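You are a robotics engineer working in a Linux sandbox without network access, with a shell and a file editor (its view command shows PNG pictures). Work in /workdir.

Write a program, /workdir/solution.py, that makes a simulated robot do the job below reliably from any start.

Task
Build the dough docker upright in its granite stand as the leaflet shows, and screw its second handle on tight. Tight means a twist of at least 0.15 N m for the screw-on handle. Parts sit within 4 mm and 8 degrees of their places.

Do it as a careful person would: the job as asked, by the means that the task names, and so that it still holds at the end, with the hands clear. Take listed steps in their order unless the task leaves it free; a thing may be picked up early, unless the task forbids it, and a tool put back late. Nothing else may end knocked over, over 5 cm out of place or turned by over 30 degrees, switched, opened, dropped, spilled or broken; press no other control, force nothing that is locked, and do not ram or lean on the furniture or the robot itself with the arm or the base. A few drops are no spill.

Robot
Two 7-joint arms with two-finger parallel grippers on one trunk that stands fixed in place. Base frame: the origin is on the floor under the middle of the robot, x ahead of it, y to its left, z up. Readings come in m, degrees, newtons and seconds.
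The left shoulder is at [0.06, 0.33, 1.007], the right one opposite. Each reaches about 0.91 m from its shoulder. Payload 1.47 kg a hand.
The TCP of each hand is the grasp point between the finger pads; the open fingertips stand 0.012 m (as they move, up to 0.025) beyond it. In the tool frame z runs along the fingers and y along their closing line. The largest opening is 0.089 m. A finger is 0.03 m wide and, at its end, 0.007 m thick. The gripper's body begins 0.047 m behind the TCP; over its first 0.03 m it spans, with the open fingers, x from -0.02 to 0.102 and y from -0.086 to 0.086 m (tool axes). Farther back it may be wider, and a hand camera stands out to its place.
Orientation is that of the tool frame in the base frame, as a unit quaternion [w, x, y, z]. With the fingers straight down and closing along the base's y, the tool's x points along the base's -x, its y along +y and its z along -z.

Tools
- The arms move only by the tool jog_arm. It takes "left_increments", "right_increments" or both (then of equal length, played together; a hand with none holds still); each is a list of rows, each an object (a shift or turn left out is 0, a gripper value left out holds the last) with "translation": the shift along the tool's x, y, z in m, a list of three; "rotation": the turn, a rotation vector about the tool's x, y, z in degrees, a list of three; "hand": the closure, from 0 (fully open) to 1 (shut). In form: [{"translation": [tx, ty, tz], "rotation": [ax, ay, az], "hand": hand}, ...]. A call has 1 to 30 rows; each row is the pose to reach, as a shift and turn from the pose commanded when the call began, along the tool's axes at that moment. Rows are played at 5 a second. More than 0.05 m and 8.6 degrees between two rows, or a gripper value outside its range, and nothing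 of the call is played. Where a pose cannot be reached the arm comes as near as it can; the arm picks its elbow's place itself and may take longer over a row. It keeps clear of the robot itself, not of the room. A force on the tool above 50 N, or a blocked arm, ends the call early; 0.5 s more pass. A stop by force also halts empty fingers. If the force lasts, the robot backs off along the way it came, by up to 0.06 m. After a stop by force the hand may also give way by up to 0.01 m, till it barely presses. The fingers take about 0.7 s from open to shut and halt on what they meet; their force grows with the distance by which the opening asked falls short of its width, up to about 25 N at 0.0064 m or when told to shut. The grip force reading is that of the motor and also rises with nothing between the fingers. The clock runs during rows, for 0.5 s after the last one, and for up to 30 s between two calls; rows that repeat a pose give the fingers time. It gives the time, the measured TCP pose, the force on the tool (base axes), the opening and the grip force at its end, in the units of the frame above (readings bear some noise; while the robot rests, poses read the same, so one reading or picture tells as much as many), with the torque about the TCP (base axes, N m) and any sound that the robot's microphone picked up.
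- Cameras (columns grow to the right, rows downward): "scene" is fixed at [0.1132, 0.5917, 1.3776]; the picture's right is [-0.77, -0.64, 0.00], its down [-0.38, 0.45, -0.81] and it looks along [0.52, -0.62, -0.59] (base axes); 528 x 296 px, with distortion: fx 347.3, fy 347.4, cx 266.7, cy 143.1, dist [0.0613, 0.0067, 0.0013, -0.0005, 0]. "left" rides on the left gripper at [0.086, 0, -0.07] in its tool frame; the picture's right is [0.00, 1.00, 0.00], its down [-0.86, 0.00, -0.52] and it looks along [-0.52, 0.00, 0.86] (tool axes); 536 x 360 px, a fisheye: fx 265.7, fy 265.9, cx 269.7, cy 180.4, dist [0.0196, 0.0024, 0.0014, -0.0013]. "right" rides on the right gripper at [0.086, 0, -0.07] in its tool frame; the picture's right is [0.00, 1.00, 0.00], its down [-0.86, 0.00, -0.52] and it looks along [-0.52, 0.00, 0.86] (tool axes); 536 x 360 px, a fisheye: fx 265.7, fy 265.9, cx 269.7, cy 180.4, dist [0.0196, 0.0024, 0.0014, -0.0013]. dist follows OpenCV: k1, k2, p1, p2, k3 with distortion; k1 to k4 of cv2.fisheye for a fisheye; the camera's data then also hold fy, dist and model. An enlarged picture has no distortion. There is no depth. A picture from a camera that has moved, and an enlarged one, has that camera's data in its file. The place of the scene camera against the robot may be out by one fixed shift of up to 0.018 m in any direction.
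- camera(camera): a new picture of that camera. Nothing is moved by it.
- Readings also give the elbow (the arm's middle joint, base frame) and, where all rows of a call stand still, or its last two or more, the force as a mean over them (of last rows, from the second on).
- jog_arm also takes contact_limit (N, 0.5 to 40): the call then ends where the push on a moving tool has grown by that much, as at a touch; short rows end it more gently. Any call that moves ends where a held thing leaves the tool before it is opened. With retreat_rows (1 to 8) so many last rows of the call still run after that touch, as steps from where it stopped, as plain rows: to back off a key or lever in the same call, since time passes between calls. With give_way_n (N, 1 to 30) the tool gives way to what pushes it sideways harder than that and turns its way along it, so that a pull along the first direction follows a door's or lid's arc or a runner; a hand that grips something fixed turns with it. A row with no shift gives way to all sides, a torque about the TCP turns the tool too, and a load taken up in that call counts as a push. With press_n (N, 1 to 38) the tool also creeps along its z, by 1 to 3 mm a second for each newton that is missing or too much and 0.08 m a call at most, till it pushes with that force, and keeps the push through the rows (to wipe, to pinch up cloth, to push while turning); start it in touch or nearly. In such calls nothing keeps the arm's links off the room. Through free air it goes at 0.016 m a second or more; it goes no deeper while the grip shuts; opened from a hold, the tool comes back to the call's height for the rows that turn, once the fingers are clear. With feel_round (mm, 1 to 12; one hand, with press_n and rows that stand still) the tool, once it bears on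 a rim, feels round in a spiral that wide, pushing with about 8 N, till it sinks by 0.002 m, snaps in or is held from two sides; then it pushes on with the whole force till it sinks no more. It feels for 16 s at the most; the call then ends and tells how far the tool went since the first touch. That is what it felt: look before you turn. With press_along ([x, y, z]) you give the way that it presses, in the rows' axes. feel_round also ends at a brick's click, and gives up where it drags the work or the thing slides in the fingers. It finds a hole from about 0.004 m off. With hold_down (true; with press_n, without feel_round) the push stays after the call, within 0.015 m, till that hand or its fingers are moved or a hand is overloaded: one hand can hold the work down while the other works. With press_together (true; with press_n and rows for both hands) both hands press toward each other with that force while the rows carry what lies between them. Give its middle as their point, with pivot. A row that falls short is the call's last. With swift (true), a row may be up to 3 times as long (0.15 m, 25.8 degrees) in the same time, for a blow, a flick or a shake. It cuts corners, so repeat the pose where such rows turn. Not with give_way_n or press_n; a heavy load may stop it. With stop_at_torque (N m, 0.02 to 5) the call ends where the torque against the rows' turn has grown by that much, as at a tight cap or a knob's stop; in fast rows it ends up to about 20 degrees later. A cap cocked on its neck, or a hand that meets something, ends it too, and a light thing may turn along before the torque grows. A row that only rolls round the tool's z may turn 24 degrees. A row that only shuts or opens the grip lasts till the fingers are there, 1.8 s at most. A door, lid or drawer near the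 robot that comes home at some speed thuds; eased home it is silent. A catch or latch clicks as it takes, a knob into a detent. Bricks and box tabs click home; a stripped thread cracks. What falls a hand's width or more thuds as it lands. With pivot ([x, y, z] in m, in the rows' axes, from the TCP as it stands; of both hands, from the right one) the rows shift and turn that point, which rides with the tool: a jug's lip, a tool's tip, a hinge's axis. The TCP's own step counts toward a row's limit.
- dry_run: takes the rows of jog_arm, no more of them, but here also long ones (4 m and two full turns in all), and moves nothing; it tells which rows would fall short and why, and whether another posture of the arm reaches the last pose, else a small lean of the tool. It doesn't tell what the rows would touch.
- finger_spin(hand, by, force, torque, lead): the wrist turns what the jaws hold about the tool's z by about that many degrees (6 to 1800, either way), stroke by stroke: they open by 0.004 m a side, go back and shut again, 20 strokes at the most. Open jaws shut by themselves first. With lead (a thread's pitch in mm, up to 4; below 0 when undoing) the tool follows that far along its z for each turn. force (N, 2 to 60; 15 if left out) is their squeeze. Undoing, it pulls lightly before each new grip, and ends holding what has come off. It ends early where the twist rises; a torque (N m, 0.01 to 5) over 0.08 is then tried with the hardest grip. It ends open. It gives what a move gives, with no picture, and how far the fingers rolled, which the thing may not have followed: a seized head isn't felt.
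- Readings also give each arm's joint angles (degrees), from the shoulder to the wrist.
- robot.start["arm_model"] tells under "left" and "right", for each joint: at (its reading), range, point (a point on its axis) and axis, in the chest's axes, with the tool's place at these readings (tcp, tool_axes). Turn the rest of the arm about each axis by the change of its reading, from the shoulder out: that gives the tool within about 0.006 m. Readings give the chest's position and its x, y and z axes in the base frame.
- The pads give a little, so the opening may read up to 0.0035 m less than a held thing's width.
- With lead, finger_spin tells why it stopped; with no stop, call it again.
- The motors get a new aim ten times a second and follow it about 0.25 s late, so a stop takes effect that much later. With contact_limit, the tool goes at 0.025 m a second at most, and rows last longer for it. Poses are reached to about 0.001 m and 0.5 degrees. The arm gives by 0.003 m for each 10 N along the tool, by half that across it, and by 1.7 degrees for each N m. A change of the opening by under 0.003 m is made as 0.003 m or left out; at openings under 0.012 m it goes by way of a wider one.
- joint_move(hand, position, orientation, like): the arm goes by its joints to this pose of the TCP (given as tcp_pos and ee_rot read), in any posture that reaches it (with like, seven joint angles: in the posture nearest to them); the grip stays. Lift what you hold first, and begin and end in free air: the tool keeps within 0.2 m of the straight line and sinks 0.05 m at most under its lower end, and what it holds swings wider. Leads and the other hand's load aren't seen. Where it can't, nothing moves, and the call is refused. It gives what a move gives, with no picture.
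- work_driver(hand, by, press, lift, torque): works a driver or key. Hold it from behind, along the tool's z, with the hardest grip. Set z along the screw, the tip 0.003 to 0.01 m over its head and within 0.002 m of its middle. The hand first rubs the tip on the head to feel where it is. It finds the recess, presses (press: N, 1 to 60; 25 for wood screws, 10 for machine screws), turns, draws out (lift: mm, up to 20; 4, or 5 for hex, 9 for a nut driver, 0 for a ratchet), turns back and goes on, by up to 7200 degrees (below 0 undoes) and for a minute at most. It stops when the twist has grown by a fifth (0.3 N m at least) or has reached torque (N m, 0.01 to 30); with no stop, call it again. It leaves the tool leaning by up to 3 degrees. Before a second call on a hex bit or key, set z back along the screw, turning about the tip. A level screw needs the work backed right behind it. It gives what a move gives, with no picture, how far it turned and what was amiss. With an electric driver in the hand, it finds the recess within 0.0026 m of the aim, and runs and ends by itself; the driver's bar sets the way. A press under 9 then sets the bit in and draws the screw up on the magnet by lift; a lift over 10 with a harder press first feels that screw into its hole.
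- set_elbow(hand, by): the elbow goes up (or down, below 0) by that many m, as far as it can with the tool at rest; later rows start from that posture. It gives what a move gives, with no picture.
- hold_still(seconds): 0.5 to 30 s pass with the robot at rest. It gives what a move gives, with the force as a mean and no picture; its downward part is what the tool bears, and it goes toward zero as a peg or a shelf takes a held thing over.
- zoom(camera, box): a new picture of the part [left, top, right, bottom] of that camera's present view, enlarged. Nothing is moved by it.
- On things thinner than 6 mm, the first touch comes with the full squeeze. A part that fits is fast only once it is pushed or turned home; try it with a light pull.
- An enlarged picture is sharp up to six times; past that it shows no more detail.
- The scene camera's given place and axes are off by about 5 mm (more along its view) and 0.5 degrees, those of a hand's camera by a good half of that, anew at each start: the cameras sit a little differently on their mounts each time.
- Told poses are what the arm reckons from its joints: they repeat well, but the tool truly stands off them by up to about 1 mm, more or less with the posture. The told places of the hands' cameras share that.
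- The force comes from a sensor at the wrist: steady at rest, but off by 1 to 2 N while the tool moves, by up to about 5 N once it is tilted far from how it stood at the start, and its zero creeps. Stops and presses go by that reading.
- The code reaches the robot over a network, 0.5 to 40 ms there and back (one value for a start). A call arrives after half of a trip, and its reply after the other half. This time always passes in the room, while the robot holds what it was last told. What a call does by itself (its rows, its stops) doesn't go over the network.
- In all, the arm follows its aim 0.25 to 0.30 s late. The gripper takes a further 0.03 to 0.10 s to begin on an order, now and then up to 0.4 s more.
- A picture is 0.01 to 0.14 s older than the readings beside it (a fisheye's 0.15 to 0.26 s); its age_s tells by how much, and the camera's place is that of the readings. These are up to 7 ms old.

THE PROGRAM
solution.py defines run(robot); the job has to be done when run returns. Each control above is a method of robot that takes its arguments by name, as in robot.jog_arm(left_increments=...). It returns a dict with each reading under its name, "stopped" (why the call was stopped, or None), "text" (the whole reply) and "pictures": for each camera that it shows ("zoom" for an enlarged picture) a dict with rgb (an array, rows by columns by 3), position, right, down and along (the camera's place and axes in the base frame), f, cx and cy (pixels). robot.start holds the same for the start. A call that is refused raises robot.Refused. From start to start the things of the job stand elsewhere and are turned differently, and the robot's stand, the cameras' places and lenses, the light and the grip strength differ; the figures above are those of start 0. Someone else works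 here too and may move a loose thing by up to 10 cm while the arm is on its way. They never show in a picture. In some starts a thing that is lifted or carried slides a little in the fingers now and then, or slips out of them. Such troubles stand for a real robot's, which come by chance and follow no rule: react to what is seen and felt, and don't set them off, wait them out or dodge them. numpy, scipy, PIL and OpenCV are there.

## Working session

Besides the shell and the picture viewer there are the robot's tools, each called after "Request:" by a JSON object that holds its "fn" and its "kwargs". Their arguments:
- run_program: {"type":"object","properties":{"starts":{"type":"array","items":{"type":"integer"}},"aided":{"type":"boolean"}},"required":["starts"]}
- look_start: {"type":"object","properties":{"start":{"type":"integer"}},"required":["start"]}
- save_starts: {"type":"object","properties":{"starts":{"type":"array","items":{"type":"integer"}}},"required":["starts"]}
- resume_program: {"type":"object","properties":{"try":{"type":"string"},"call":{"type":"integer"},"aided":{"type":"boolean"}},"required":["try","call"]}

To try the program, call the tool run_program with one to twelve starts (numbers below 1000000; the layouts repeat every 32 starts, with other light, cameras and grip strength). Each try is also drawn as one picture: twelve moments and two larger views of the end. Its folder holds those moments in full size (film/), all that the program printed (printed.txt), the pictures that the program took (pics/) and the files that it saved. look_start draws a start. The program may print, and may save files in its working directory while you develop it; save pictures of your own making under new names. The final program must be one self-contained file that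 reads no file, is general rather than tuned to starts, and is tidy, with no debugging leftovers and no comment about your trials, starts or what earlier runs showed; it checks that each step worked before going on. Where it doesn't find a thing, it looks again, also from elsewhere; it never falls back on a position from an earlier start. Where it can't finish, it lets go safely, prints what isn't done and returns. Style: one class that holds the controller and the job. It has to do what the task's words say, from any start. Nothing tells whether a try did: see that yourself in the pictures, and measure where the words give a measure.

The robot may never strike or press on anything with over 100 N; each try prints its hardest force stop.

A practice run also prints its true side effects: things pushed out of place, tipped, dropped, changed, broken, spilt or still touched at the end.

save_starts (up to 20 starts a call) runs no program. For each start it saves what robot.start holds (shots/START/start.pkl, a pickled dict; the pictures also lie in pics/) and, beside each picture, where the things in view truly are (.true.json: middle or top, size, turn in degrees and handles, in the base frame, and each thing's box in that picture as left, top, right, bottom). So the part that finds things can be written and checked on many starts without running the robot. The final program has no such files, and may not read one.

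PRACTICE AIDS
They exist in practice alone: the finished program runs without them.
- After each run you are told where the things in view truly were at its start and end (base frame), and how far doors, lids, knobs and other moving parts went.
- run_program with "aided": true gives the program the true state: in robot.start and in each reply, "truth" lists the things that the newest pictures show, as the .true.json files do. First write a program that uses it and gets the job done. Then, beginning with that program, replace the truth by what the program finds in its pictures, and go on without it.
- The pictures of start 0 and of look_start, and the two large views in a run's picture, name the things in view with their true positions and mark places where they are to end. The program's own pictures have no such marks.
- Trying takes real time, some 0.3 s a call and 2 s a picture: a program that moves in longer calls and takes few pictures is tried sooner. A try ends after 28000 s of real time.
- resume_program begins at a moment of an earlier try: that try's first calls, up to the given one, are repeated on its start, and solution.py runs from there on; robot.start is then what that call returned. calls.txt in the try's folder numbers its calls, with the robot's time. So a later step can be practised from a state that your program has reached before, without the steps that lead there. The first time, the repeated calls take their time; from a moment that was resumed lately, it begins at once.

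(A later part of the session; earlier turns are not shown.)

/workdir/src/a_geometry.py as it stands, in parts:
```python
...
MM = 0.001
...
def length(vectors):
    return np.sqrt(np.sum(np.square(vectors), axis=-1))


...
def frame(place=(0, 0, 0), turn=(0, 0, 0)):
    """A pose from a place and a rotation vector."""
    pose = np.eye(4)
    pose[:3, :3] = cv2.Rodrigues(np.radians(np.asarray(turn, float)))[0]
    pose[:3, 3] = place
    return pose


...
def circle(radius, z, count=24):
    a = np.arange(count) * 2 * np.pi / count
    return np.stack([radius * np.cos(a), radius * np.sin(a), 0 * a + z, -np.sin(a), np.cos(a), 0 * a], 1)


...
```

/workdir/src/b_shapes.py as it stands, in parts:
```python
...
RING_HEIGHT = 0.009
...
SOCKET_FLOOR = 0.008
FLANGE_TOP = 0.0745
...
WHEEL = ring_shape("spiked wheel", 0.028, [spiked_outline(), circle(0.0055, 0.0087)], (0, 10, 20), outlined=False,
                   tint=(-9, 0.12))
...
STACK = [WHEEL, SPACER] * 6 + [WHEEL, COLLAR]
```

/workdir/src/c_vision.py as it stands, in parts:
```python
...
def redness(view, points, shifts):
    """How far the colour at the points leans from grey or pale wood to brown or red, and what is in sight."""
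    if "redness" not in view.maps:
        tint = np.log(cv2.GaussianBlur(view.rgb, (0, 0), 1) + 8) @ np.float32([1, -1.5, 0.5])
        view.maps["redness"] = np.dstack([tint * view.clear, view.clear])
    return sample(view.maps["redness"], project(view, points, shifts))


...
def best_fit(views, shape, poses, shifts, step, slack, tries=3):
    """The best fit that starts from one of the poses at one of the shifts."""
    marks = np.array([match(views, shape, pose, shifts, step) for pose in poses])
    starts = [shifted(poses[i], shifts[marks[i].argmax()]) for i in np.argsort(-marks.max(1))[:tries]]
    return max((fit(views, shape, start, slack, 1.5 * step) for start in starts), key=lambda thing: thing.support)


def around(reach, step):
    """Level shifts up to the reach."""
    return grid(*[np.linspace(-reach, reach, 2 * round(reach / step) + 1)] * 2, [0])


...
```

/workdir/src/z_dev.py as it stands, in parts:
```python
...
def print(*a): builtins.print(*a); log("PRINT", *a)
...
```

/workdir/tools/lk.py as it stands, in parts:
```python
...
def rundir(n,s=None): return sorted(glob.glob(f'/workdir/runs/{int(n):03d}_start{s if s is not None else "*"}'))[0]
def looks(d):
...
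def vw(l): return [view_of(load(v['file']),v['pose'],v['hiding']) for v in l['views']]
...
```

View /workdir/out/m.png

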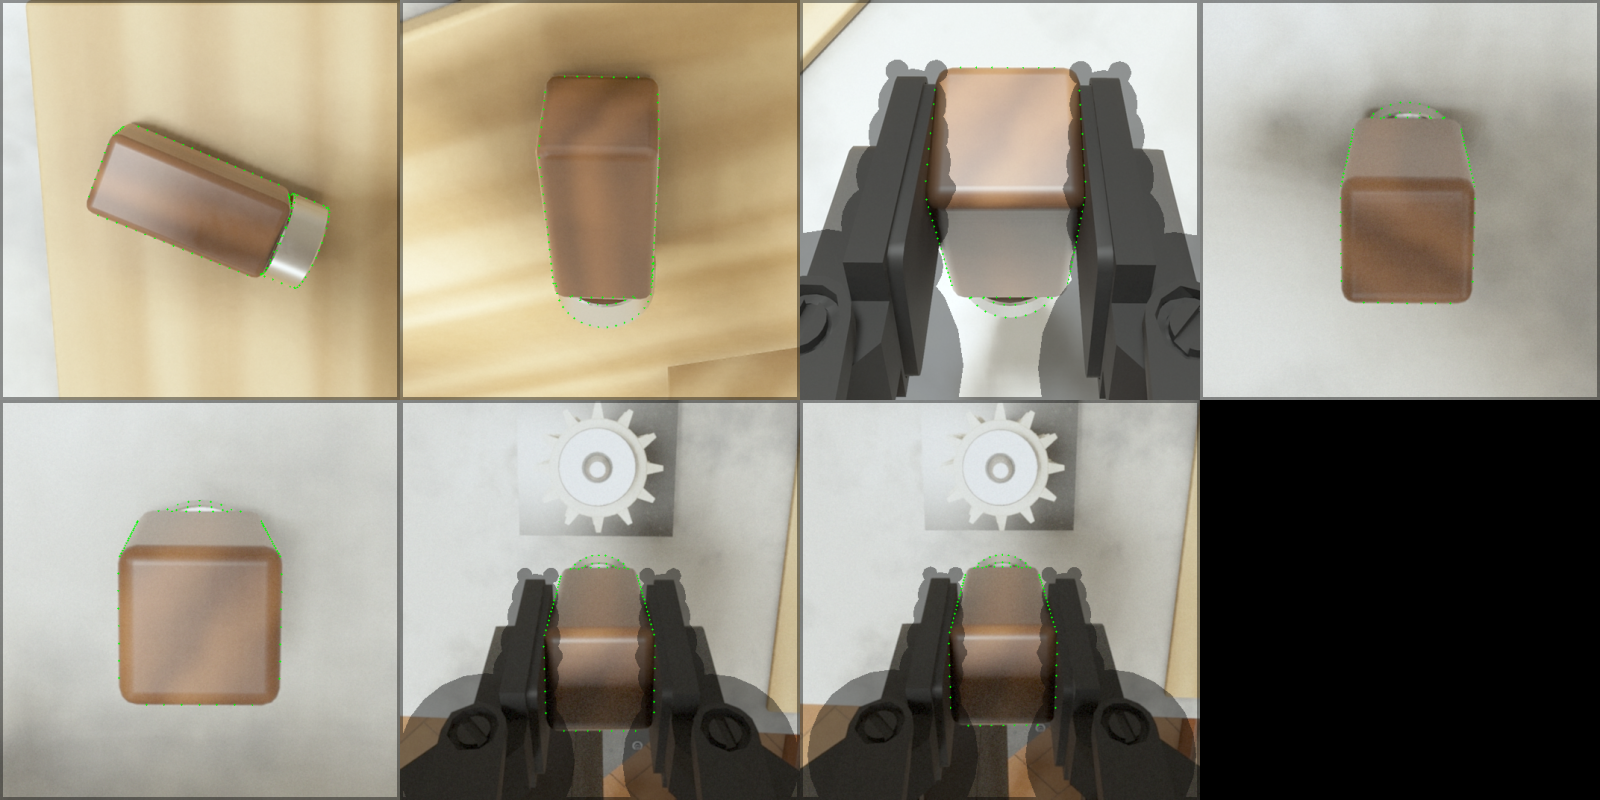

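```bash
cd /workdir; cat > tools/t2.py <<'E'
from lk import *
L=looks(rundir(17)); n=0
SEATED=(0.005,0.005,0.0005,0.1,0.1,10)
def lev(k): return 0.74+SOCKET_FLOOR+FLANGE_TOP+RING_HEIGHT*k
def tr(l,name):
    t=l['truth']; t=t['things'] if isinstance(t,dict) else t
    return [np.array(u['centre']) for u in t if name in u['name']]
def seat(v,shape,k,xy,reach):
    return best_fit(v,shape,[frame((*xy,lev(k)),(0,0,a)) for a in ((0,10,20) if shape is WHEEL else (0,))],around(reach,MM),MM,SEATED)
xy=(0.641,-0.038)
prev=None
for l in L:
    nm,pose,sup=l['found'][0]
    if l['kind']=='best_fit' and 'stud' in nm and l['n']<540:
        v=vw(l); ax=tr(l,'axle')
        if n>0:
            k=(n-1)//2*2; t0=time.time(); w=seat(v,WHEEL,k,xy,0.01)
            print('sight',l['n'],n,'stud',(pose[:2,3]*1000).round(1),'%.2f'%sup,'wheel',(w.pose[:2,3]*1000).round(1),'%.2f'%w.support,'true',ax[0][:2]*1000 if ax else None,'%.1fs'%(time.time()-t0))
    if l['kind']=='best_fit' and nm in('spiked wheel','red spacer','steel collar') and length(pose[:2,3]-xy)<0.01:
        v=vw(l); a=seat(v,STACK[n],n,xy,0.003); b=seat(v,STACK[n+1],n+1,xy,0.003) if n<13 else a
        tint=redness(v[0],circle(0.011,0.009,6)[:,:3],a.pose[None,:3,3])[0,:,0]
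        print('   confirm',l['n'],n,nm,'true hyp %.2f dz %.1f next hyp %.2f dz %.1f'%(a.support,(a.pose[2,3]-lev(n))*1000,b.support,(b.pose[2,3]-lev(n+1))*1000),tint.round(2)); n+=1
E
python tools/t2.py
```

```text
   confirm 79 0 spiked wheel true hyp 0.56 dz 0.1 next hyp 0.29 dz 0.0 [-0.04 -0.05 -0.05 -0.05 -0.03 -0.05]
sight 96 1 stud [641.1 -38.5] 0.53 wheel [642.4 -39. ] 0.57 true [641. -38.] 0.1s
   confirm 102 1 red spacer true hyp 0.60 dz 0.0 next hyp 0.33 dz 0.0 [0.38 0.32 0.39 0.14 0.03 0.65]
sight 119 2 stud [641.3 -37.4] 0.32 wheel [641.1 -38.6] 0.62 true [641. -38.] 0.1s
   confirm 125 2 spiked wheel true hyp 0.65 dz 0.1 next hyp 0.29 dz -0.0 [-0.03 -0.04 -0.06 -0.04 -0.04 -0.04]
sight 142 3 stud [641.5 -38.4] 0.57 wheel [641.6 -38.4] 0.65 true [641. -38.] 0.1s
   confirm 148 3 red spacer true hyp 0.61 dz 0.1 next hyp 0.31 dz -0.0 [0.4  0.33 0.41 0.31 0.04 0.67]
sight 203 4 stud [640.9 -37.9] 0.43 wheel [640.7 -37.6] 0.66 true [641. -38.] 0.1s
   confirm 209 4 spiked wheel true hyp 0.59 dz 0.0 next hyp 0.25 dz -0.0 [-0.05 -0.05 -0.04 -0.04 -0.02 -0.05]
sight 227 5 stud [641.1 -38.7] 0.55 wheel [641.7 -39.3] 0.70 true [641. -38.] 0.1s
   confirm 233 5 red spacer true hyp 0.62 dz 0.1 next hyp 0.35 dz -0.1 [0.39 0.33 0.41 0.33 0.03 0.66]
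sight 250 6 stud [640.2 -37.8] 0.42 wheel [641.3 -39. ] 0.64 true [641. -38.] 0.1s
   confirm 256 6 spiked wheel true hyp 0.61 dz -0.0 next hyp 0.25 dz -0.0 [-0.05 -0.03 -0.04 -0.03 -0.04 -0.04]
sight 273 7 stud [640.3 -39. ] 0.62 wheel [641.6 -39.3] 0.72 true [641. -38.] 0.1s
   confirm 279 7 red spacer true hyp 0.64 dz 0.1 next hyp 0.32 dz 0.0 [0.41 0.34 0.42 0.03 0.65 0.64]
sight 334 8 stud [640.3 -38.4] 0.58 wheel [641.9 -38.9] 0.75 true [641. -38.] 0.1s
   confirm 340 8 spiked wheel true hyp 0.73 dz 0.2 next hyp 0.26 dz 0.0 [-0.04 -0.04 -0.04 -0.05 -0.05 -0.05]
sight 370 9 stud [640.6 -38.8] 0.59 wheel [641.2 -38.4] 0.77 true [641. -38.] 0.1s
   confirm 376 9 red spacer true hyp 0.66 dz 0.3 next hyp 0.33 dz -0.0 [0.55 0.47 0.61 0.01 0.61 0.79]
sight 393 10 stud [640.9 -37.9] 0.40 wheel [640.5 -37.8] 0.63 true [641. -38.] 0.1s
   confirm 399 10 spiked wheel true hyp 0.65 dz -0.2 next hyp 0.28 dz -0.0 [-0.04 -0.04 -0.03 -0.04 -0.04 -0.05]
sight 436 11 stud [640.4 -38.9] 0.60 wheel [641.1 -37.9] 0.75 true [641. -38.] 0.1s
   confirm 442 11 red spacer true hyp 0.70 dz 0.4 next hyp 0.34 dz -0.0 [0.46 0.4  0.5  0.71 0.7  0.62]
sight 460 12 stud [640.3 -38.8] 0.52 wheel [641.1 -38.2] 0.71 true [641. -38.] 0.1s
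   confirm 466 12 spiked wheel true hyp 0.77 dz 0.2 next hyp 0.31 dz 0.0 [-0.04 -0.04 -0.05 -0.05 -0.05 -0.05]
sight 482 13 stud [640.2 -38.6] 0.58 wheel [640.7 -38.5] 0.80 true [641. -38.] 0.1s
   confirm 488 13 steel collar true hyp 0.70 dz 0.2 next hyp 0.70 dz -8.8 [-0.03 -0.03  0.    0.01  0.01 -0.  ]
sight 527 14 stud [638.5 -37.8] 0.30 wheel [640.3 -38.3] 0.61 true [641. -38.] 0.1s
sight 531 14 stud [639.4 -38. ] 0.39 wheel [640.2 -38.3] 0.50 true [641. -38.] 0.1s
```

```bash
cd /workdir; for r in 013 014 015 016; do echo == $r; ls runs/${r}_start13; wc -l runs/${r}_start13/log.txt; done; tail -60 runs/015_start13/log.txt | cut -c1-210; cat out/few.py
```

```text
== 013
calls.txt
film
film.png
log.txt
meta.pkl
pics
printed.txt
solution.py
31 runs/013_start13/log.txt
== 014
calls.txt
film
film.png
log.txt
meta.pkl
pics
printed.txt
solution.py
38 runs/014_start13/log.txt
== 015
calls.txt
film
film.png
log.txt
meta.pkl
pics
printed.txt
solution.py
21 runs/015_start13/log.txt
== 016
calls.txt
film
film.png
log.txt
looks.pkl
pics
printed.txt
solution.py
469 runs/016_start13/log.txt
press [0.639, -0.0378, 1.0266] [-0.4, -0.3, 3.8] 1.0]]
pull [0.6386, -0.038, 1.0297] [-0.12, -0.06, -0.79] None
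press [0.6389, -0.0377, 1.0263] [-0.1, -0.1, 2.6] 1.0]]
turn 15 [0.639, -0.0374, 1.0266] [0.0, -0.4, 4.0] [0.0, -0.01, 0.0] 1.0]]
pull [0.6387, -0.0375, 1.0298] [-0.23, -0.08, -0.9] None
press [0.6389, -0.0374, 1.0267] [-0.3, -0.2, 2.7] 1.0]]
turn 30 [0.6389, -0.0377, 1.0267] [-0.2, -0.1, 2.7] [0.02, -0.02, 0.0] 1.0]]
pull [0.6383, -0.0378, 1.0296] [-0.09, -0.08, -0.84] None
press [0.6388, -0.0374, 1.0266] [-0.2, -0.3, 3.6] 1.0]]
turn 45 [0.6391, -0.0377, 1.0266] [-0.5, 0.0, 4.1] [0.0, 0.01, 0.0] 1.0]]
pull [0.6389, -0.0382, 1.0297] [-0.11, -0.06, -0.85] None
press [0.6391, -0.0382, 1.0267] [-0.3, -0.2, 2.9] 1.0]]
turn 60 [0.6392, -0.038, 1.0267] [-0.1, -0.5, 4.1] [0.03, 0.0, -0.01] 1.0]]
pull [0.6385, -0.038, 1.0297] [-0.13, -0.13, -0.71] None
press [0.6391, -0.0378, 1.0266] [-0.2, -0.3, 3.0] 1.0]]
turn 75 [0.6394, -0.0379, 1.0266] [-0.2, -0.2, 3.6] [0.03, 0.01, -0.01] 1.0]]
pull [0.639, -0.0383, 1.0295] [-0.06, -0.06, -0.88] None
press [0.6394, -0.0381, 1.0266] [-0.4, -0.3, 3.8] 1.0]]
turn 90 [0.6386, -0.0378, 1.0266] [0.0, -0.4, 2.8] [0.02, -0.01, -0.01] 1.0]]
pull [0.6394, -0.038, 1.0297] [-0.09, -0.16, -0.92] None
down [0.6393, -0.0376, 1.0266]
ATTEMPTS = 4
```

```bash
cd /workdir; cat runs/012_start13/log.txt | cut -c1-170 | tail -50; echo; cat runs/013_start13/log.txt | cut -c1-170 | tail -31; echo; tail -38 runs/014_start13/log.txt | cut -c1-170; tail -32 runs/015_start13/solution.py
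```

```text
grip right 0.45 0.0484 0.1 [-0.1, 0.0, 0.0] None 141.8
jmove right [ 0.682 -0.243  0.843] like [ 15.3  53.4  -0.   57.7 -19.6  85.1 -47.8] 0.0 got [14.9, 53.5, 0.8, 57.6, -20.1, 85.4, -47.6] err [-0.4  0.2 -0. ] [0.3179, -0.2
move right [ 0.6822 -0.2431  0.7732] err [ 0.6 -0.7  2.8] ang 0.1 q [14.6, 58.2, 0.7, 60.1, -20.6, 78.2, -45.4] F [-2.0, -0.3, 4.6] el [0.3282, -0.2599, 1.1169] t 146.5
grip right 1.0 0.026 24.8 [-2.2, 1.3, 8.9] None 148.3
move right [ 0.6822 -0.2431  0.9232] err [-0.6 -0.5 -4.5] ang 0.57 q [15.7, 51.9, 0.3, 48.3, -20.2, 95.8, -51.0] F [-0.3, -0.4, -0.5] el [0.313, -0.2592, 1.1461] t 150.8
[ 0.67785692 -0.26149819  0.80367876]
jmove right [ 0.678 -0.261  0.904] like [  5.7  28.3   0.  133.5  -1.6 -46.8   0.5] 0.0 got [5.5, 28.1, 0.2, 133.4, -1.6, -46.2, 0.4] err [ 0.5 -0.2  0.3] [0.243, -0.312,
move right [ 0.6779 -0.2615  0.8087] err [-0.3 -0.3  0.1] ang 0.07 q [5.5, 45.6, 0.2, 127.2, -1.4, -57.7, 0.0] F [0.0, -0.3, -1.0] el [0.3051, -0.3059, 1.1749] t 158.5
STOP stopped in row 4 (right hand): the force on the tool changed by as much as was asked; the commanded pose now lies on the row's line, as far along as the tool got
move right [ 0.6779 -0.2615  0.7987] err [0.7 0.3 8.6] ang 0.34 q [5.6, 45.7, 0.2, 127.0, -1.3, -57.5, -0.1] F [0.1, -0.2, -0.1] el [0.305, -0.3058, 1.1741] t 159.8
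grip right 0.45 0.0491 0.1 [-0.2, -0.2, -0.1] None 162.0
move right [ 0.6479 -0.2615  0.8837] err [-0.7  0.2 -0.4] ang 0.12 q [6.0, 29.0, 0.4, 138.9, -0.5, -52.9, -0.2] F [-0.2, 0.0, 0.2] el [0.2471, -0.3099, 1.2381] t 163.2
jmove right [ 0.69  -0.26   0.876] like [ 6.3 36.8  0.  80.3  0.  62.9 -0.7] 0.0 got [5.7, 36.6, 0.8, 80.6, -0.6, 62.6, -0.5] err [-0.2 -0.3  0.8] [0.276, -0.308, 1.211] 
move right [ 0.69  -0.26   0.816] err [ 0.2  0.3 -0.9] ang 0.37 q [5.8, 41.2, 0.7, 83.4, -0.6, 55.5, 0.1] F [-0.3, -0.1, 0.0] el [0.291, -0.3061, 1.1931] t 169.7
grip right 1.0 0.026 24.9 [-0.4, -0.5, 0.0] None 171.2
move right [ 0.64  -0.26   1.076] err [-0.3  0.  -0.9] ang 0.16 q [6.0, 22.9, 1.2, 69.1, -0.5, 87.9, 0.0] F [-0.2, -0.2, -0.8] el [0.2208, -0.3121, 1.2561] t 175.0
jmove right [ 0.641 -0.038  1.051] like [26.7 45.2  0.  37.2  0.  97.6 -0.3] 0.0 got [25.8, 44.7, 2.2, 38.0, -1.6, 97.2, 0.4] err [ 0.  -1.6 -0.1] [0.2781, -0.2221, 1.178
move right [ 0.641  -0.038   1.0305] err [0.1 1.8 0.6] ang 0.22 q [25.8, 42.3, 2.3, 45.7, -1.7, 92.0, 0.3] F [-0.1, 0.0, -0.9] el [0.271, -0.2251, 1.1878] t 181.1
STOP stopped in row 5 (right hand): the force on the tool changed by as much as was asked; the commanded pose now lies on the row's line, as far along as the tool got
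move right [ 0.641  -0.038   1.0115] err [ 0.3  0.9 14.2] ang 0.22 q [25.7, 41.5, 2.4, 47.9, -1.6, 90.6, 0.2] F [-0.1, 0.1, 0.4] el [0.2689, -0.227, 1.1919] t 182.7
grip right 0.5 0.0439 0.0 [-0.2, 0.0, 0.1] None 184.9

grip right 0.45 0.0491 0.1 [-0.1, -0.1, 0.0] None 33.9
jmove right [ 0.682 -0.243  0.85 ] like [ 15.3  53.1  -0.   57.2 -19.6  85.9 -48.1] 0.0 got [15.7, 53.1, -0.6, 57.2, -19.3, 85.8, -48.3] err [-0.3 -0.6 -0.6] [0.316, -0.2
move right [ 0.6822 -0.2431  0.7802] err [0.9 0.5 1.3] ang 0.42 q [15.2, 58.0, -0.5, 59.5, -19.2, 79.0, -45.9] F [0.0, 0.0, 0.4] el [0.3269, -0.2581, 1.1181] t 36.7
grip right 1.0 0.026 24.6 [0.2, -0.4, 0.2] None 38.3
move right [ 0.6822 -0.2431  0.9302] err [-1.4  1.2 -0.1] ang 0.21 q [16.3, 51.4, -0.8, 47.3, -19.0, 96.7, -51.7] F [-0.6, 0.1, -0.5] el [0.311, -0.2571, 1.149] t 39.8
[ 0.67090909 -0.26235127  0.80367876]
jmove right [ 0.671 -0.262  0.904] like [  5.7  27.5   0.  135.   -1.6 -47.5   0.5] 0.0 got [5.0, 27.5, 0.9, 134.9, -1.1, -47.4, -0.2] err [ 0.2 -0.   0.2] [0.241, -0.313
move right [ 0.6709 -0.2624  0.8087] err [ 0.1  0.5 -0.1] ang 0.22 q [5.1, 45.4, 0.9, 128.5, -1.1, -59.1, -0.5] F [0.1, -0.1, -0.5] el [0.3042, -0.3068, 1.1748] t 45.0
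STOP stopped in row 4 (right hand): the force on the tool changed by as much as was asked; the commanded pose now lies on the row's line, as far along as the tool got
move right [ 0.6709 -0.2624  0.7987] err [0.2 0.7 7. ] ang 0.26 q [5.1, 46.0, 0.9, 128.2, -1.1, -59.3, -0.5] F [0.1, -0.1, -0.1] el [0.3061, -0.3071, 1.173] t 46.3
grip right 0.45 0.0491 0.1 [-0.1, -0.1, -0.1] None 47.7
move right [ 0.6409 -0.2624  0.8837] err [ 0.4  0.2 -0.1] ang 0.59 q [5.1, 28.2, 1.3, 140.2, -0.7, -53.0, -0.1] F [0.3, -0.2, 0.3] el [0.2439, -0.3121, 1.2401] t 48.8
jmove right [ 0.69  -0.26   0.866] like [ 6.3 37.4  0.  81.   0.  61.6 -0.7] 0.0 got [5.8, 37.4, 0.7, 81.1, -0.4, 61.5, -0.6] err [ 0.2 -0.1  0.2] [0.2778, -0.3072, 1.207
seen [ 0.6878 -0.2597  0.747 ] [-0.  0.  1.] 0.5656786711455748
move right [ 0.6878 -0.2597  0.816 ] err [-0.8  0.2 -0.1] ang 0.28 q [5.8, 40.4, 0.7, 84.7, -0.5, 54.8, -0.5] F [-0.1, -0.2, 0.2] el [0.2889, -0.306, 1.1959] t 54.1
grip right 1.0 0.026 24.5 [-0.5, -0.3, 0.1] None 55.7
move right [ 0.6378 -0.2597  1.076 ] err [-0.6  0.7 -0.2] ang 0.25 q [6.2, 22.3, 1.1, 69.9, -0.4, 87.7, 0.0] F [-0.1, -0.1, -0.5] el [0.2191, -0.3121, 1.258] t 57.8
jmove right [ 0.641 -0.038  1.046] like [26.7 44.   0.  40.1  0.  95.9 -0.3] 0.0 got [26.4, 44.7, 1.0, 39.0, -0.8, 96.6, -0.2] err [-0.2  0.4 -0.1] [0.278, -0.2211, 1.178
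seen [ 0.6427 -0.0375  0.9784] [-0.005  0.007  1.   ] 0.6533454325833712
move right [ 0.6391 -0.0381  1.0305] err [-0.1 -0.1  0.4] ang 0.52 q [26.0, 40.2, 1.2, 49.3, -0.4, 90.2, -0.1] F [0.0, -0.4, -0.9] el [0.2652, -0.2291, 1.1971] t 61.2
STOP stopped in row 6 (right hand): the force on the tool changed by as much as was asked; the commanded pose now lies on the row's line, as far along as the tool got
move right [ 0.6391 -0.0381  1.0115] err [ 0.  -0.5 13.5] ang 0.26 q [26.0, 39.8, 1.2, 50.9, -0.6, 89.1, -0.1] F [-0.1, -0.3, 0.2] el [0.2641, -0.2288, 1.199] t 62.9
press [0.639, -0.0387, 1.025] [-0.5, -0.4, 4.0] w: [0.264, -0.229, 1.199]
right joints allow a turn about the tool's z of: [180.0, -180.0]
chest position: [-0.0, -0.0001, 1.007]
chest axes: [[1.0, 0.0, 0.0001], [0.0, 1.0, 0.0], [-0.0001, 0.0, 1.0]]
turn [0.6394, -0.037, 1.0249] [-0.1, 0.1, 4.3] [0.04, -0.07, 0.02] [29.1, 40.3, -4.8, 50.2, 3.3, 89.4, 38.4] None
turn [0.6395, -0.038, 1.0249] [0.2, 0.5, 4.1] [0.15, -0.14, 0.02] [32.1, 40.0, -10.7, 51.2, 7.1, 88.9, 76.6] None
turn [0.6392, -0.0378, 1.0248] [0.4, 0.4, 4.3] [0.05, -0.13, 0.01] [35.3, 40.0, -16.8, 52.1, 10.8, 88.5, 115.2] None
turn [0.6396, -0.0379, 1.0247] [0.9, 0.4, 4.3] [0.09, -0.13, 0.02] [38.3, 40.8, -22.7, 51.8, 14.7, 89.0, 153.6] None
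pull [0.6396, -0.0375, 1.0256] [0.5, 0.2, -2.4] None

move right [ 0.6394 -0.038   1.0248] err [ 0.2  0.2 -0.6] ang None q [30.9, 40.7, -8.2, 49.9, 5.1, 89.7, 67.8] F [-0.2, -0.1, -0.3] el [0.261, -0.2181, 1.1948] t 77.8
move right [ 0.6394 -0.038   1.025 ] err [ 0.3 -0.6  0.2] ang None q [17.1, 41.8, 19.9, 49.2, -13.2, 90.7, -104.7] F [-0.1, -0.1, 0.0] el [0.2769, -0.245, 1.1931] t 83.6
turn 340 [0.6399, -0.0385, 1.0248] [0.9, 0.3, 0.0] [0.14, -0.22, 0.01] [30.2, 40.3, -7.2, 50.4, 4.8, 89.3, 67.9] 0.026 None 92.3
move right [ 0.6394 -0.038   1.0248] err [-0.3  0.1  0.3] ang None q [16.6, 41.6, 20.8, 49.8, -13.7, 90.5, -104.5] F [0.0, -0.1, -0.2] el [0.2759, -0.2459, 1.194] t 97.6
turn 520 [0.6396, -0.0386, 1.0249] [0.4, 0.0, -0.1] [0.08, -0.11, 0.0] [29.9, 39.9, -6.5, 51.1, 4.4, 88.9, 68.0] 0.026 None 105.5
move right [ 0.6394 -0.038   1.0249] err [ 0.1 -0.2 -0.1] ang None q [16.4, 41.6, 21.3, 50.0, -14.1, 90.3, -104.4] F [0.1, -0.1, 0.0] el [0.2759, -0.2471, 1.1938] t 109.8
turn 700 [0.6396, -0.0385, 1.0244] [0.7, 0.0, -0.1] [0.09, -0.11, 0.01] [29.7, 39.8, -6.1, 51.3, 4.1, 88.7, 68.3] 0.026 None 117.7
move right [ 0.6394 -0.038   1.0244] err [-0.2  0.9  0.8] ang None q [16.3, 41.7, 21.7, 49.7, -14.4, 90.5, -104.3] F [0.1, -0.1, -0.2] el [0.2771, -0.2462, 1.1929] t 122.
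turn 880 [0.6389, -0.0374, 1.0249] [0.4, -0.1, 0.5] [0.04, -0.09, 0.02] [29.8, 39.7, -5.8, 51.4, 3.7, 88.7, 68.6] 0.026 None 130.1
move right [ 0.6394 -0.038   1.0249] err [-0.4  0.1  0. ] ang None q [16.0, 41.4, 22.0, 50.4, -14.6, 90.1, -104.2] F [-0.2, -0.3, -0.1] el [0.2761, -0.2481, 1.195] t 134.
turn 1061 [0.6402, -0.0369, 1.0245] [0.5, 0.0, -0.2] [0.1, -0.18, 0.02] [29.6, 40.7, -5.5, 49.6, 3.5, 89.7, 68.5] 0.026 None 142.1
move right [ 0.6394 -0.038   1.0247] err [-0.1  0.3 -0.3] ang None q [15.9, 41.8, 22.3, 49.8, -14.6, 90.5, -104.0] F [-0.2, -0.2, -0.2] el [0.2769, -0.2471, 1.193] t 146.
turn 1241 [0.6397, -0.0376, 1.0242] [0.3, -0.1, -0.1] [0.06, -0.11, 0.0] [29.5, 40.0, -5.3, 50.9, 3.5, 88.9, 68.4] 0.026 None 154.4
move right [ 0.6394 -0.038   1.0238] err [-0.2  0.5 -0.1] ang None q [15.7, 41.5, 22.5, 50.6, -14.7, 89.9, -104.0] F [-0.2, 0.0, -0.2] el [0.2759, -0.2479, 1.194] t 158.8
turn 1421 [0.64, -0.0374, 1.0235] [0.3, -0.1, -0.2] [0.09, -0.22, 0.01] [29.4, 40.3, -5.2, 50.5, 3.4, 89.1, 68.5] 0.026 None 166.5
move right [ 0.6394 -0.038   1.0231] err [ 0.3 -0.1  0.3] ang None q [17.2, 41.1, 19.2, 50.7, -12.5, 89.6, -105.0] F [-0.2, -0.2, -0.2] el [0.2753, -0.2462, 1.1952] t 170
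turn 1601 [0.6398, -0.0375, 1.023] [0.4, 0.3, -0.1] [0.04, -0.14, 0.02] [30.8, 40.0, -8.0, 51.2, 5.2, 88.7, 67.7] 0.026 None 178.6
move right [ 0.6394 -0.038   1.023 ] err [-0.5  0.2  0.8] ang None q [16.8, 41.3, 20.1, 50.5, -13.3, 90.0, -104.5] F [-0.3, -0.2, -0.2] el [0.275, -0.2459, 1.195] t 182.9
turn 1780 [0.6394, -0.0382, 1.0233] [0.4, 0.1, -0.1] [0.04, -0.12, 0.0] [30.3, 39.6, -7.1, 51.9, 4.7, 88.4, 67.7] 0.026 None 190.6
move right [ 0.6394 -0.038   1.0233] err [ 0.2 -0.3 -0.2] ang None q [16.4, 41.4, 20.9, 50.5, -13.9, 89.9, -104.6] F [-0.2, -0.1, -0.1] el [0.2761, -0.2472, 1.1941] t 194
turn 1961 [0.6394, -0.0382, 1.0227] [0.2, 0.8, -0.1] [0.17, -0.06, 0.03] [30.0, 39.8, -6.5, 51.5, 4.3, 88.6, 68.2] 0.026 None 202.8
move right [ 0.6394 -0.038   1.0229] err [-0.3  0.2  0.3] ang None q [16.3, 41.7, 21.4, 50.0, -14.2, 90.4, -104.3] F [-0.1, -0.1, 0.0] el [0.277, -0.2469, 1.1932] t 207.1
turn 2141 [0.6404, -0.0378, 1.0228] [0.6, 0.2, 0.1] [0.09, -0.18, 0.06] [29.7, 40.4, -6.0, 50.4, 4.0, 89.2, 68.1] 0.026 None 214.8
move right [ 0.6394 -0.038   1.0229] err [-0.6  0.  -0.3] ang None q [15.7, 41.1, 22.0, 51.3, -14.3, 89.6, -104.3] F [-0.3, -0.1, 0.0] el [0.276, -0.249, 1.196] t 219.1
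turn 2146 [0.6387, -0.0375, 1.0227] [-0.2, 0.0, 0.1] [-0.01, -0.06, -0.02] [16.2, 41.0, 21.2, 51.3, -13.8, 89.4, -99.4] 0.026 stopped in row 3 (right hand): the torque gr
more [-0.1, 0.0, 0.0] [-0.03, -0.08, 0.0] 0.026 [(92.0, [0.641, -0.038, 0.761]), (-177.0, [0.641, -0.039, 0.853])]
more [-0.1, 0.1, 0.1] [-0.01, -0.03, 0.02] 0.026 [(92.0, [0.641, -0.038, 0.761]), (-179.0, [0.641, -0.039, 0.853])]
more [0.5, 0.4, -0.1] [-0.01, 0.0, 0.18] 0.026 [(92.0, [0.641, -0.038, 0.761]), (179.0, [0.641, -0.038, 0.853])]
more [0.3, 0.4, 0.3] [-0.01, -0.05, 0.2] 0.026 [(92.0, [0.641, -0.038, 0.761]), (179.0, [0.641, -0.038, 0.853])]
more [1.1, 0.8, 0.1] [0.01, -0.11, 0.24] 0.026 [(92.0, [0.641, -0.038, 0.761]), (179.0, [0.641, -0.038, 0.853])]
more [0.7, 0.4, 0.2] [0.0, -0.02, 0.24] 0.026 [(92.0, [0.641, -0.038, 0.761]), (179.0, [0.641, -0.038, 0.853])]
more [0.7, 0.4, 0.3] [0.0, -0.03, 0.26] 0.026 [(92.0, [0.641, -0.038, 0.761]), (179.0, [0.641, -0.038, 0.853])]
more [0.6, 0.5, 0.0] [0.01, -0.03, 0.26] 0.026 [(92.0, [0.641, -0.038, 0.761]), (179.0, [0.641, -0.038, 0.853])]
more [0.7, 0.5, 0.2] [0.0, -0.01, 0.26] 0.026 [(92.0, [0.641, -0.038, 0.761]), (179.0, [0.641, -0.038, 0.853])]
more [0.9, 1.5, 0.0] [0.06, -0.07, 0.44] 0.026 [(92.0, [0.641, -0.038, 0.761]), (179.0, [0.641, -0.038, 0.853])]
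more [1.4, 0.8, 0.0] [0.0, -0.07, 0.66] 0.0264 [(92.0, [0.641, -0.038, 0.761]), (178.0, [0.641, -0.039, 0.853])]
more [1.2, 0.3, 0.0] [0.01, -0.07, 0.74] 0.0268 [(91.0, [0.641, -0.039, 0.761]), (177.0, [0.641, -0.039, 0.853])]
move right [ 0.639  -0.0374  1.0726] err [-1.5 -1.3 -1. ] ang 0.2 q [25.1, 51.7, 7.7, 22.1, -6.2, 106.0, -79.7] F [-0.2, 0.0, 0.0] el [0.2949, -0.2131, 1.1481] t 239.0
        x.upd(x.r.hold_still(seconds=0.5))
        r=x.zoom(h,P,zf) if box is None else x.r.zoom(camera=h,box=box)
        x.meta.append(dict(h=h,tag=tag,pic=r['pictures']['zoom'],pose=x.pose(h),w=x.st[h+'_grip_width'],q=x.st[h+'_joint angles']))
        pickle.dump(x.meta,open('meta.pkl','wb'))
        return r
MODEL=pickle.load(open('/workdir/shots/13/start.pkl','rb')) if False else None
def mkview(p,c=np.zeros(6)):
    C=np.array([p['right'],p['down'],p['along']],float).T; u,_,vt=np.linalg.svd(C); T=np.eye(4); T[:3,:3]=u@vt; T[:3,3]=p['position']
    clear=np.zeros(p['rgb'].shape[:2],np.float32); clear[4:-4,4:-4]=1
    return Record(rgb=p['rgb'].astype(np.float32),told=T,pose=T@frame(c[:3],c[3:]),focal=np.array([p['f'],p.get('fy',p['f'])]),centre=np.array([p['cx'],p['cy']])-OFF,dist=np.array(p['dist']) if p.get('model')=='fisheye' else None,clear=clear,slopes={})
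OFF=0.0
CAL={'right':np.array([0.0033999708045687853, -0.0017326200663047347, 0.00451904524369034, -0.12806948508495378, -0.11369384728243853, -0.49958659099756275])}

def toolT(x,h):
    p,R=x.pose(h); T=np.eye(4); T[:3,:3]=R; T[:3,3]=p; return T
def seeh(x,h,H,box=[170,130,370,330]):
    v=mkview(x.z(h,'h',box=box)['pictures']['zoom'],CAL[h])
    a=np.arange(-10,11,1)*MM; sf=grid(a,a,[0]); mk=search([v],HANDLE,[H],sf,0.001)
    H,s=fit([v],HANDLE,shifted(H,sf[mk.argmax()]),[.003,.003,.002,1,1,2],0.002); print('seen',H[:3,3].round(4),H[:3,2].round(3),s)
    return H
def run(robot):
    x=Y(robot); z=x.z; h='right'
    def J(rows,**k):
        return x.upd(robot.jog_arm(right_increments=rows,**k))
    for k in range(7):
        r=J([{}]*4,press_n=4); print('press',r['right_tcp_pos'],r['right_wrist_force'],r['text'].split('chest axes')[1][55:])
        if k: r=J([{'rotation':[0,0,5*(i+1)]} for i in range(3)],press_n=4); print('turn',15*k,r['right_tcp_pos'],r['right_wrist_force'],r['right_torque'],r['text'].split('chest axes')[1][55:])
        r=J([{'translation':[0,0,-0.001*(i+1)]} for i in range(6)]); r=x.upd(robot.hold_still(seconds=0.5)); print('pull',r['right_tcp_pos'],r['right_mean force'],r['stopped'])
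        if r['right_mean force'][2]<-1.7: break
        r=J([{'translation':[0,0,0.001*(i+1)]} for i in range(8)],contact_limit=2)
    r=J([{'translation':[0,0,0.001*(i+1)]} for i in range(8)],contact_limit=3); print('down',r['right_tcp_pos'])
    J([{'hand':0.45}]*2); z(h,'on',box=[170,130,370,330]); robot.hold_still(seconds=5); z(h,'on',box=[170,130,370,330])
```

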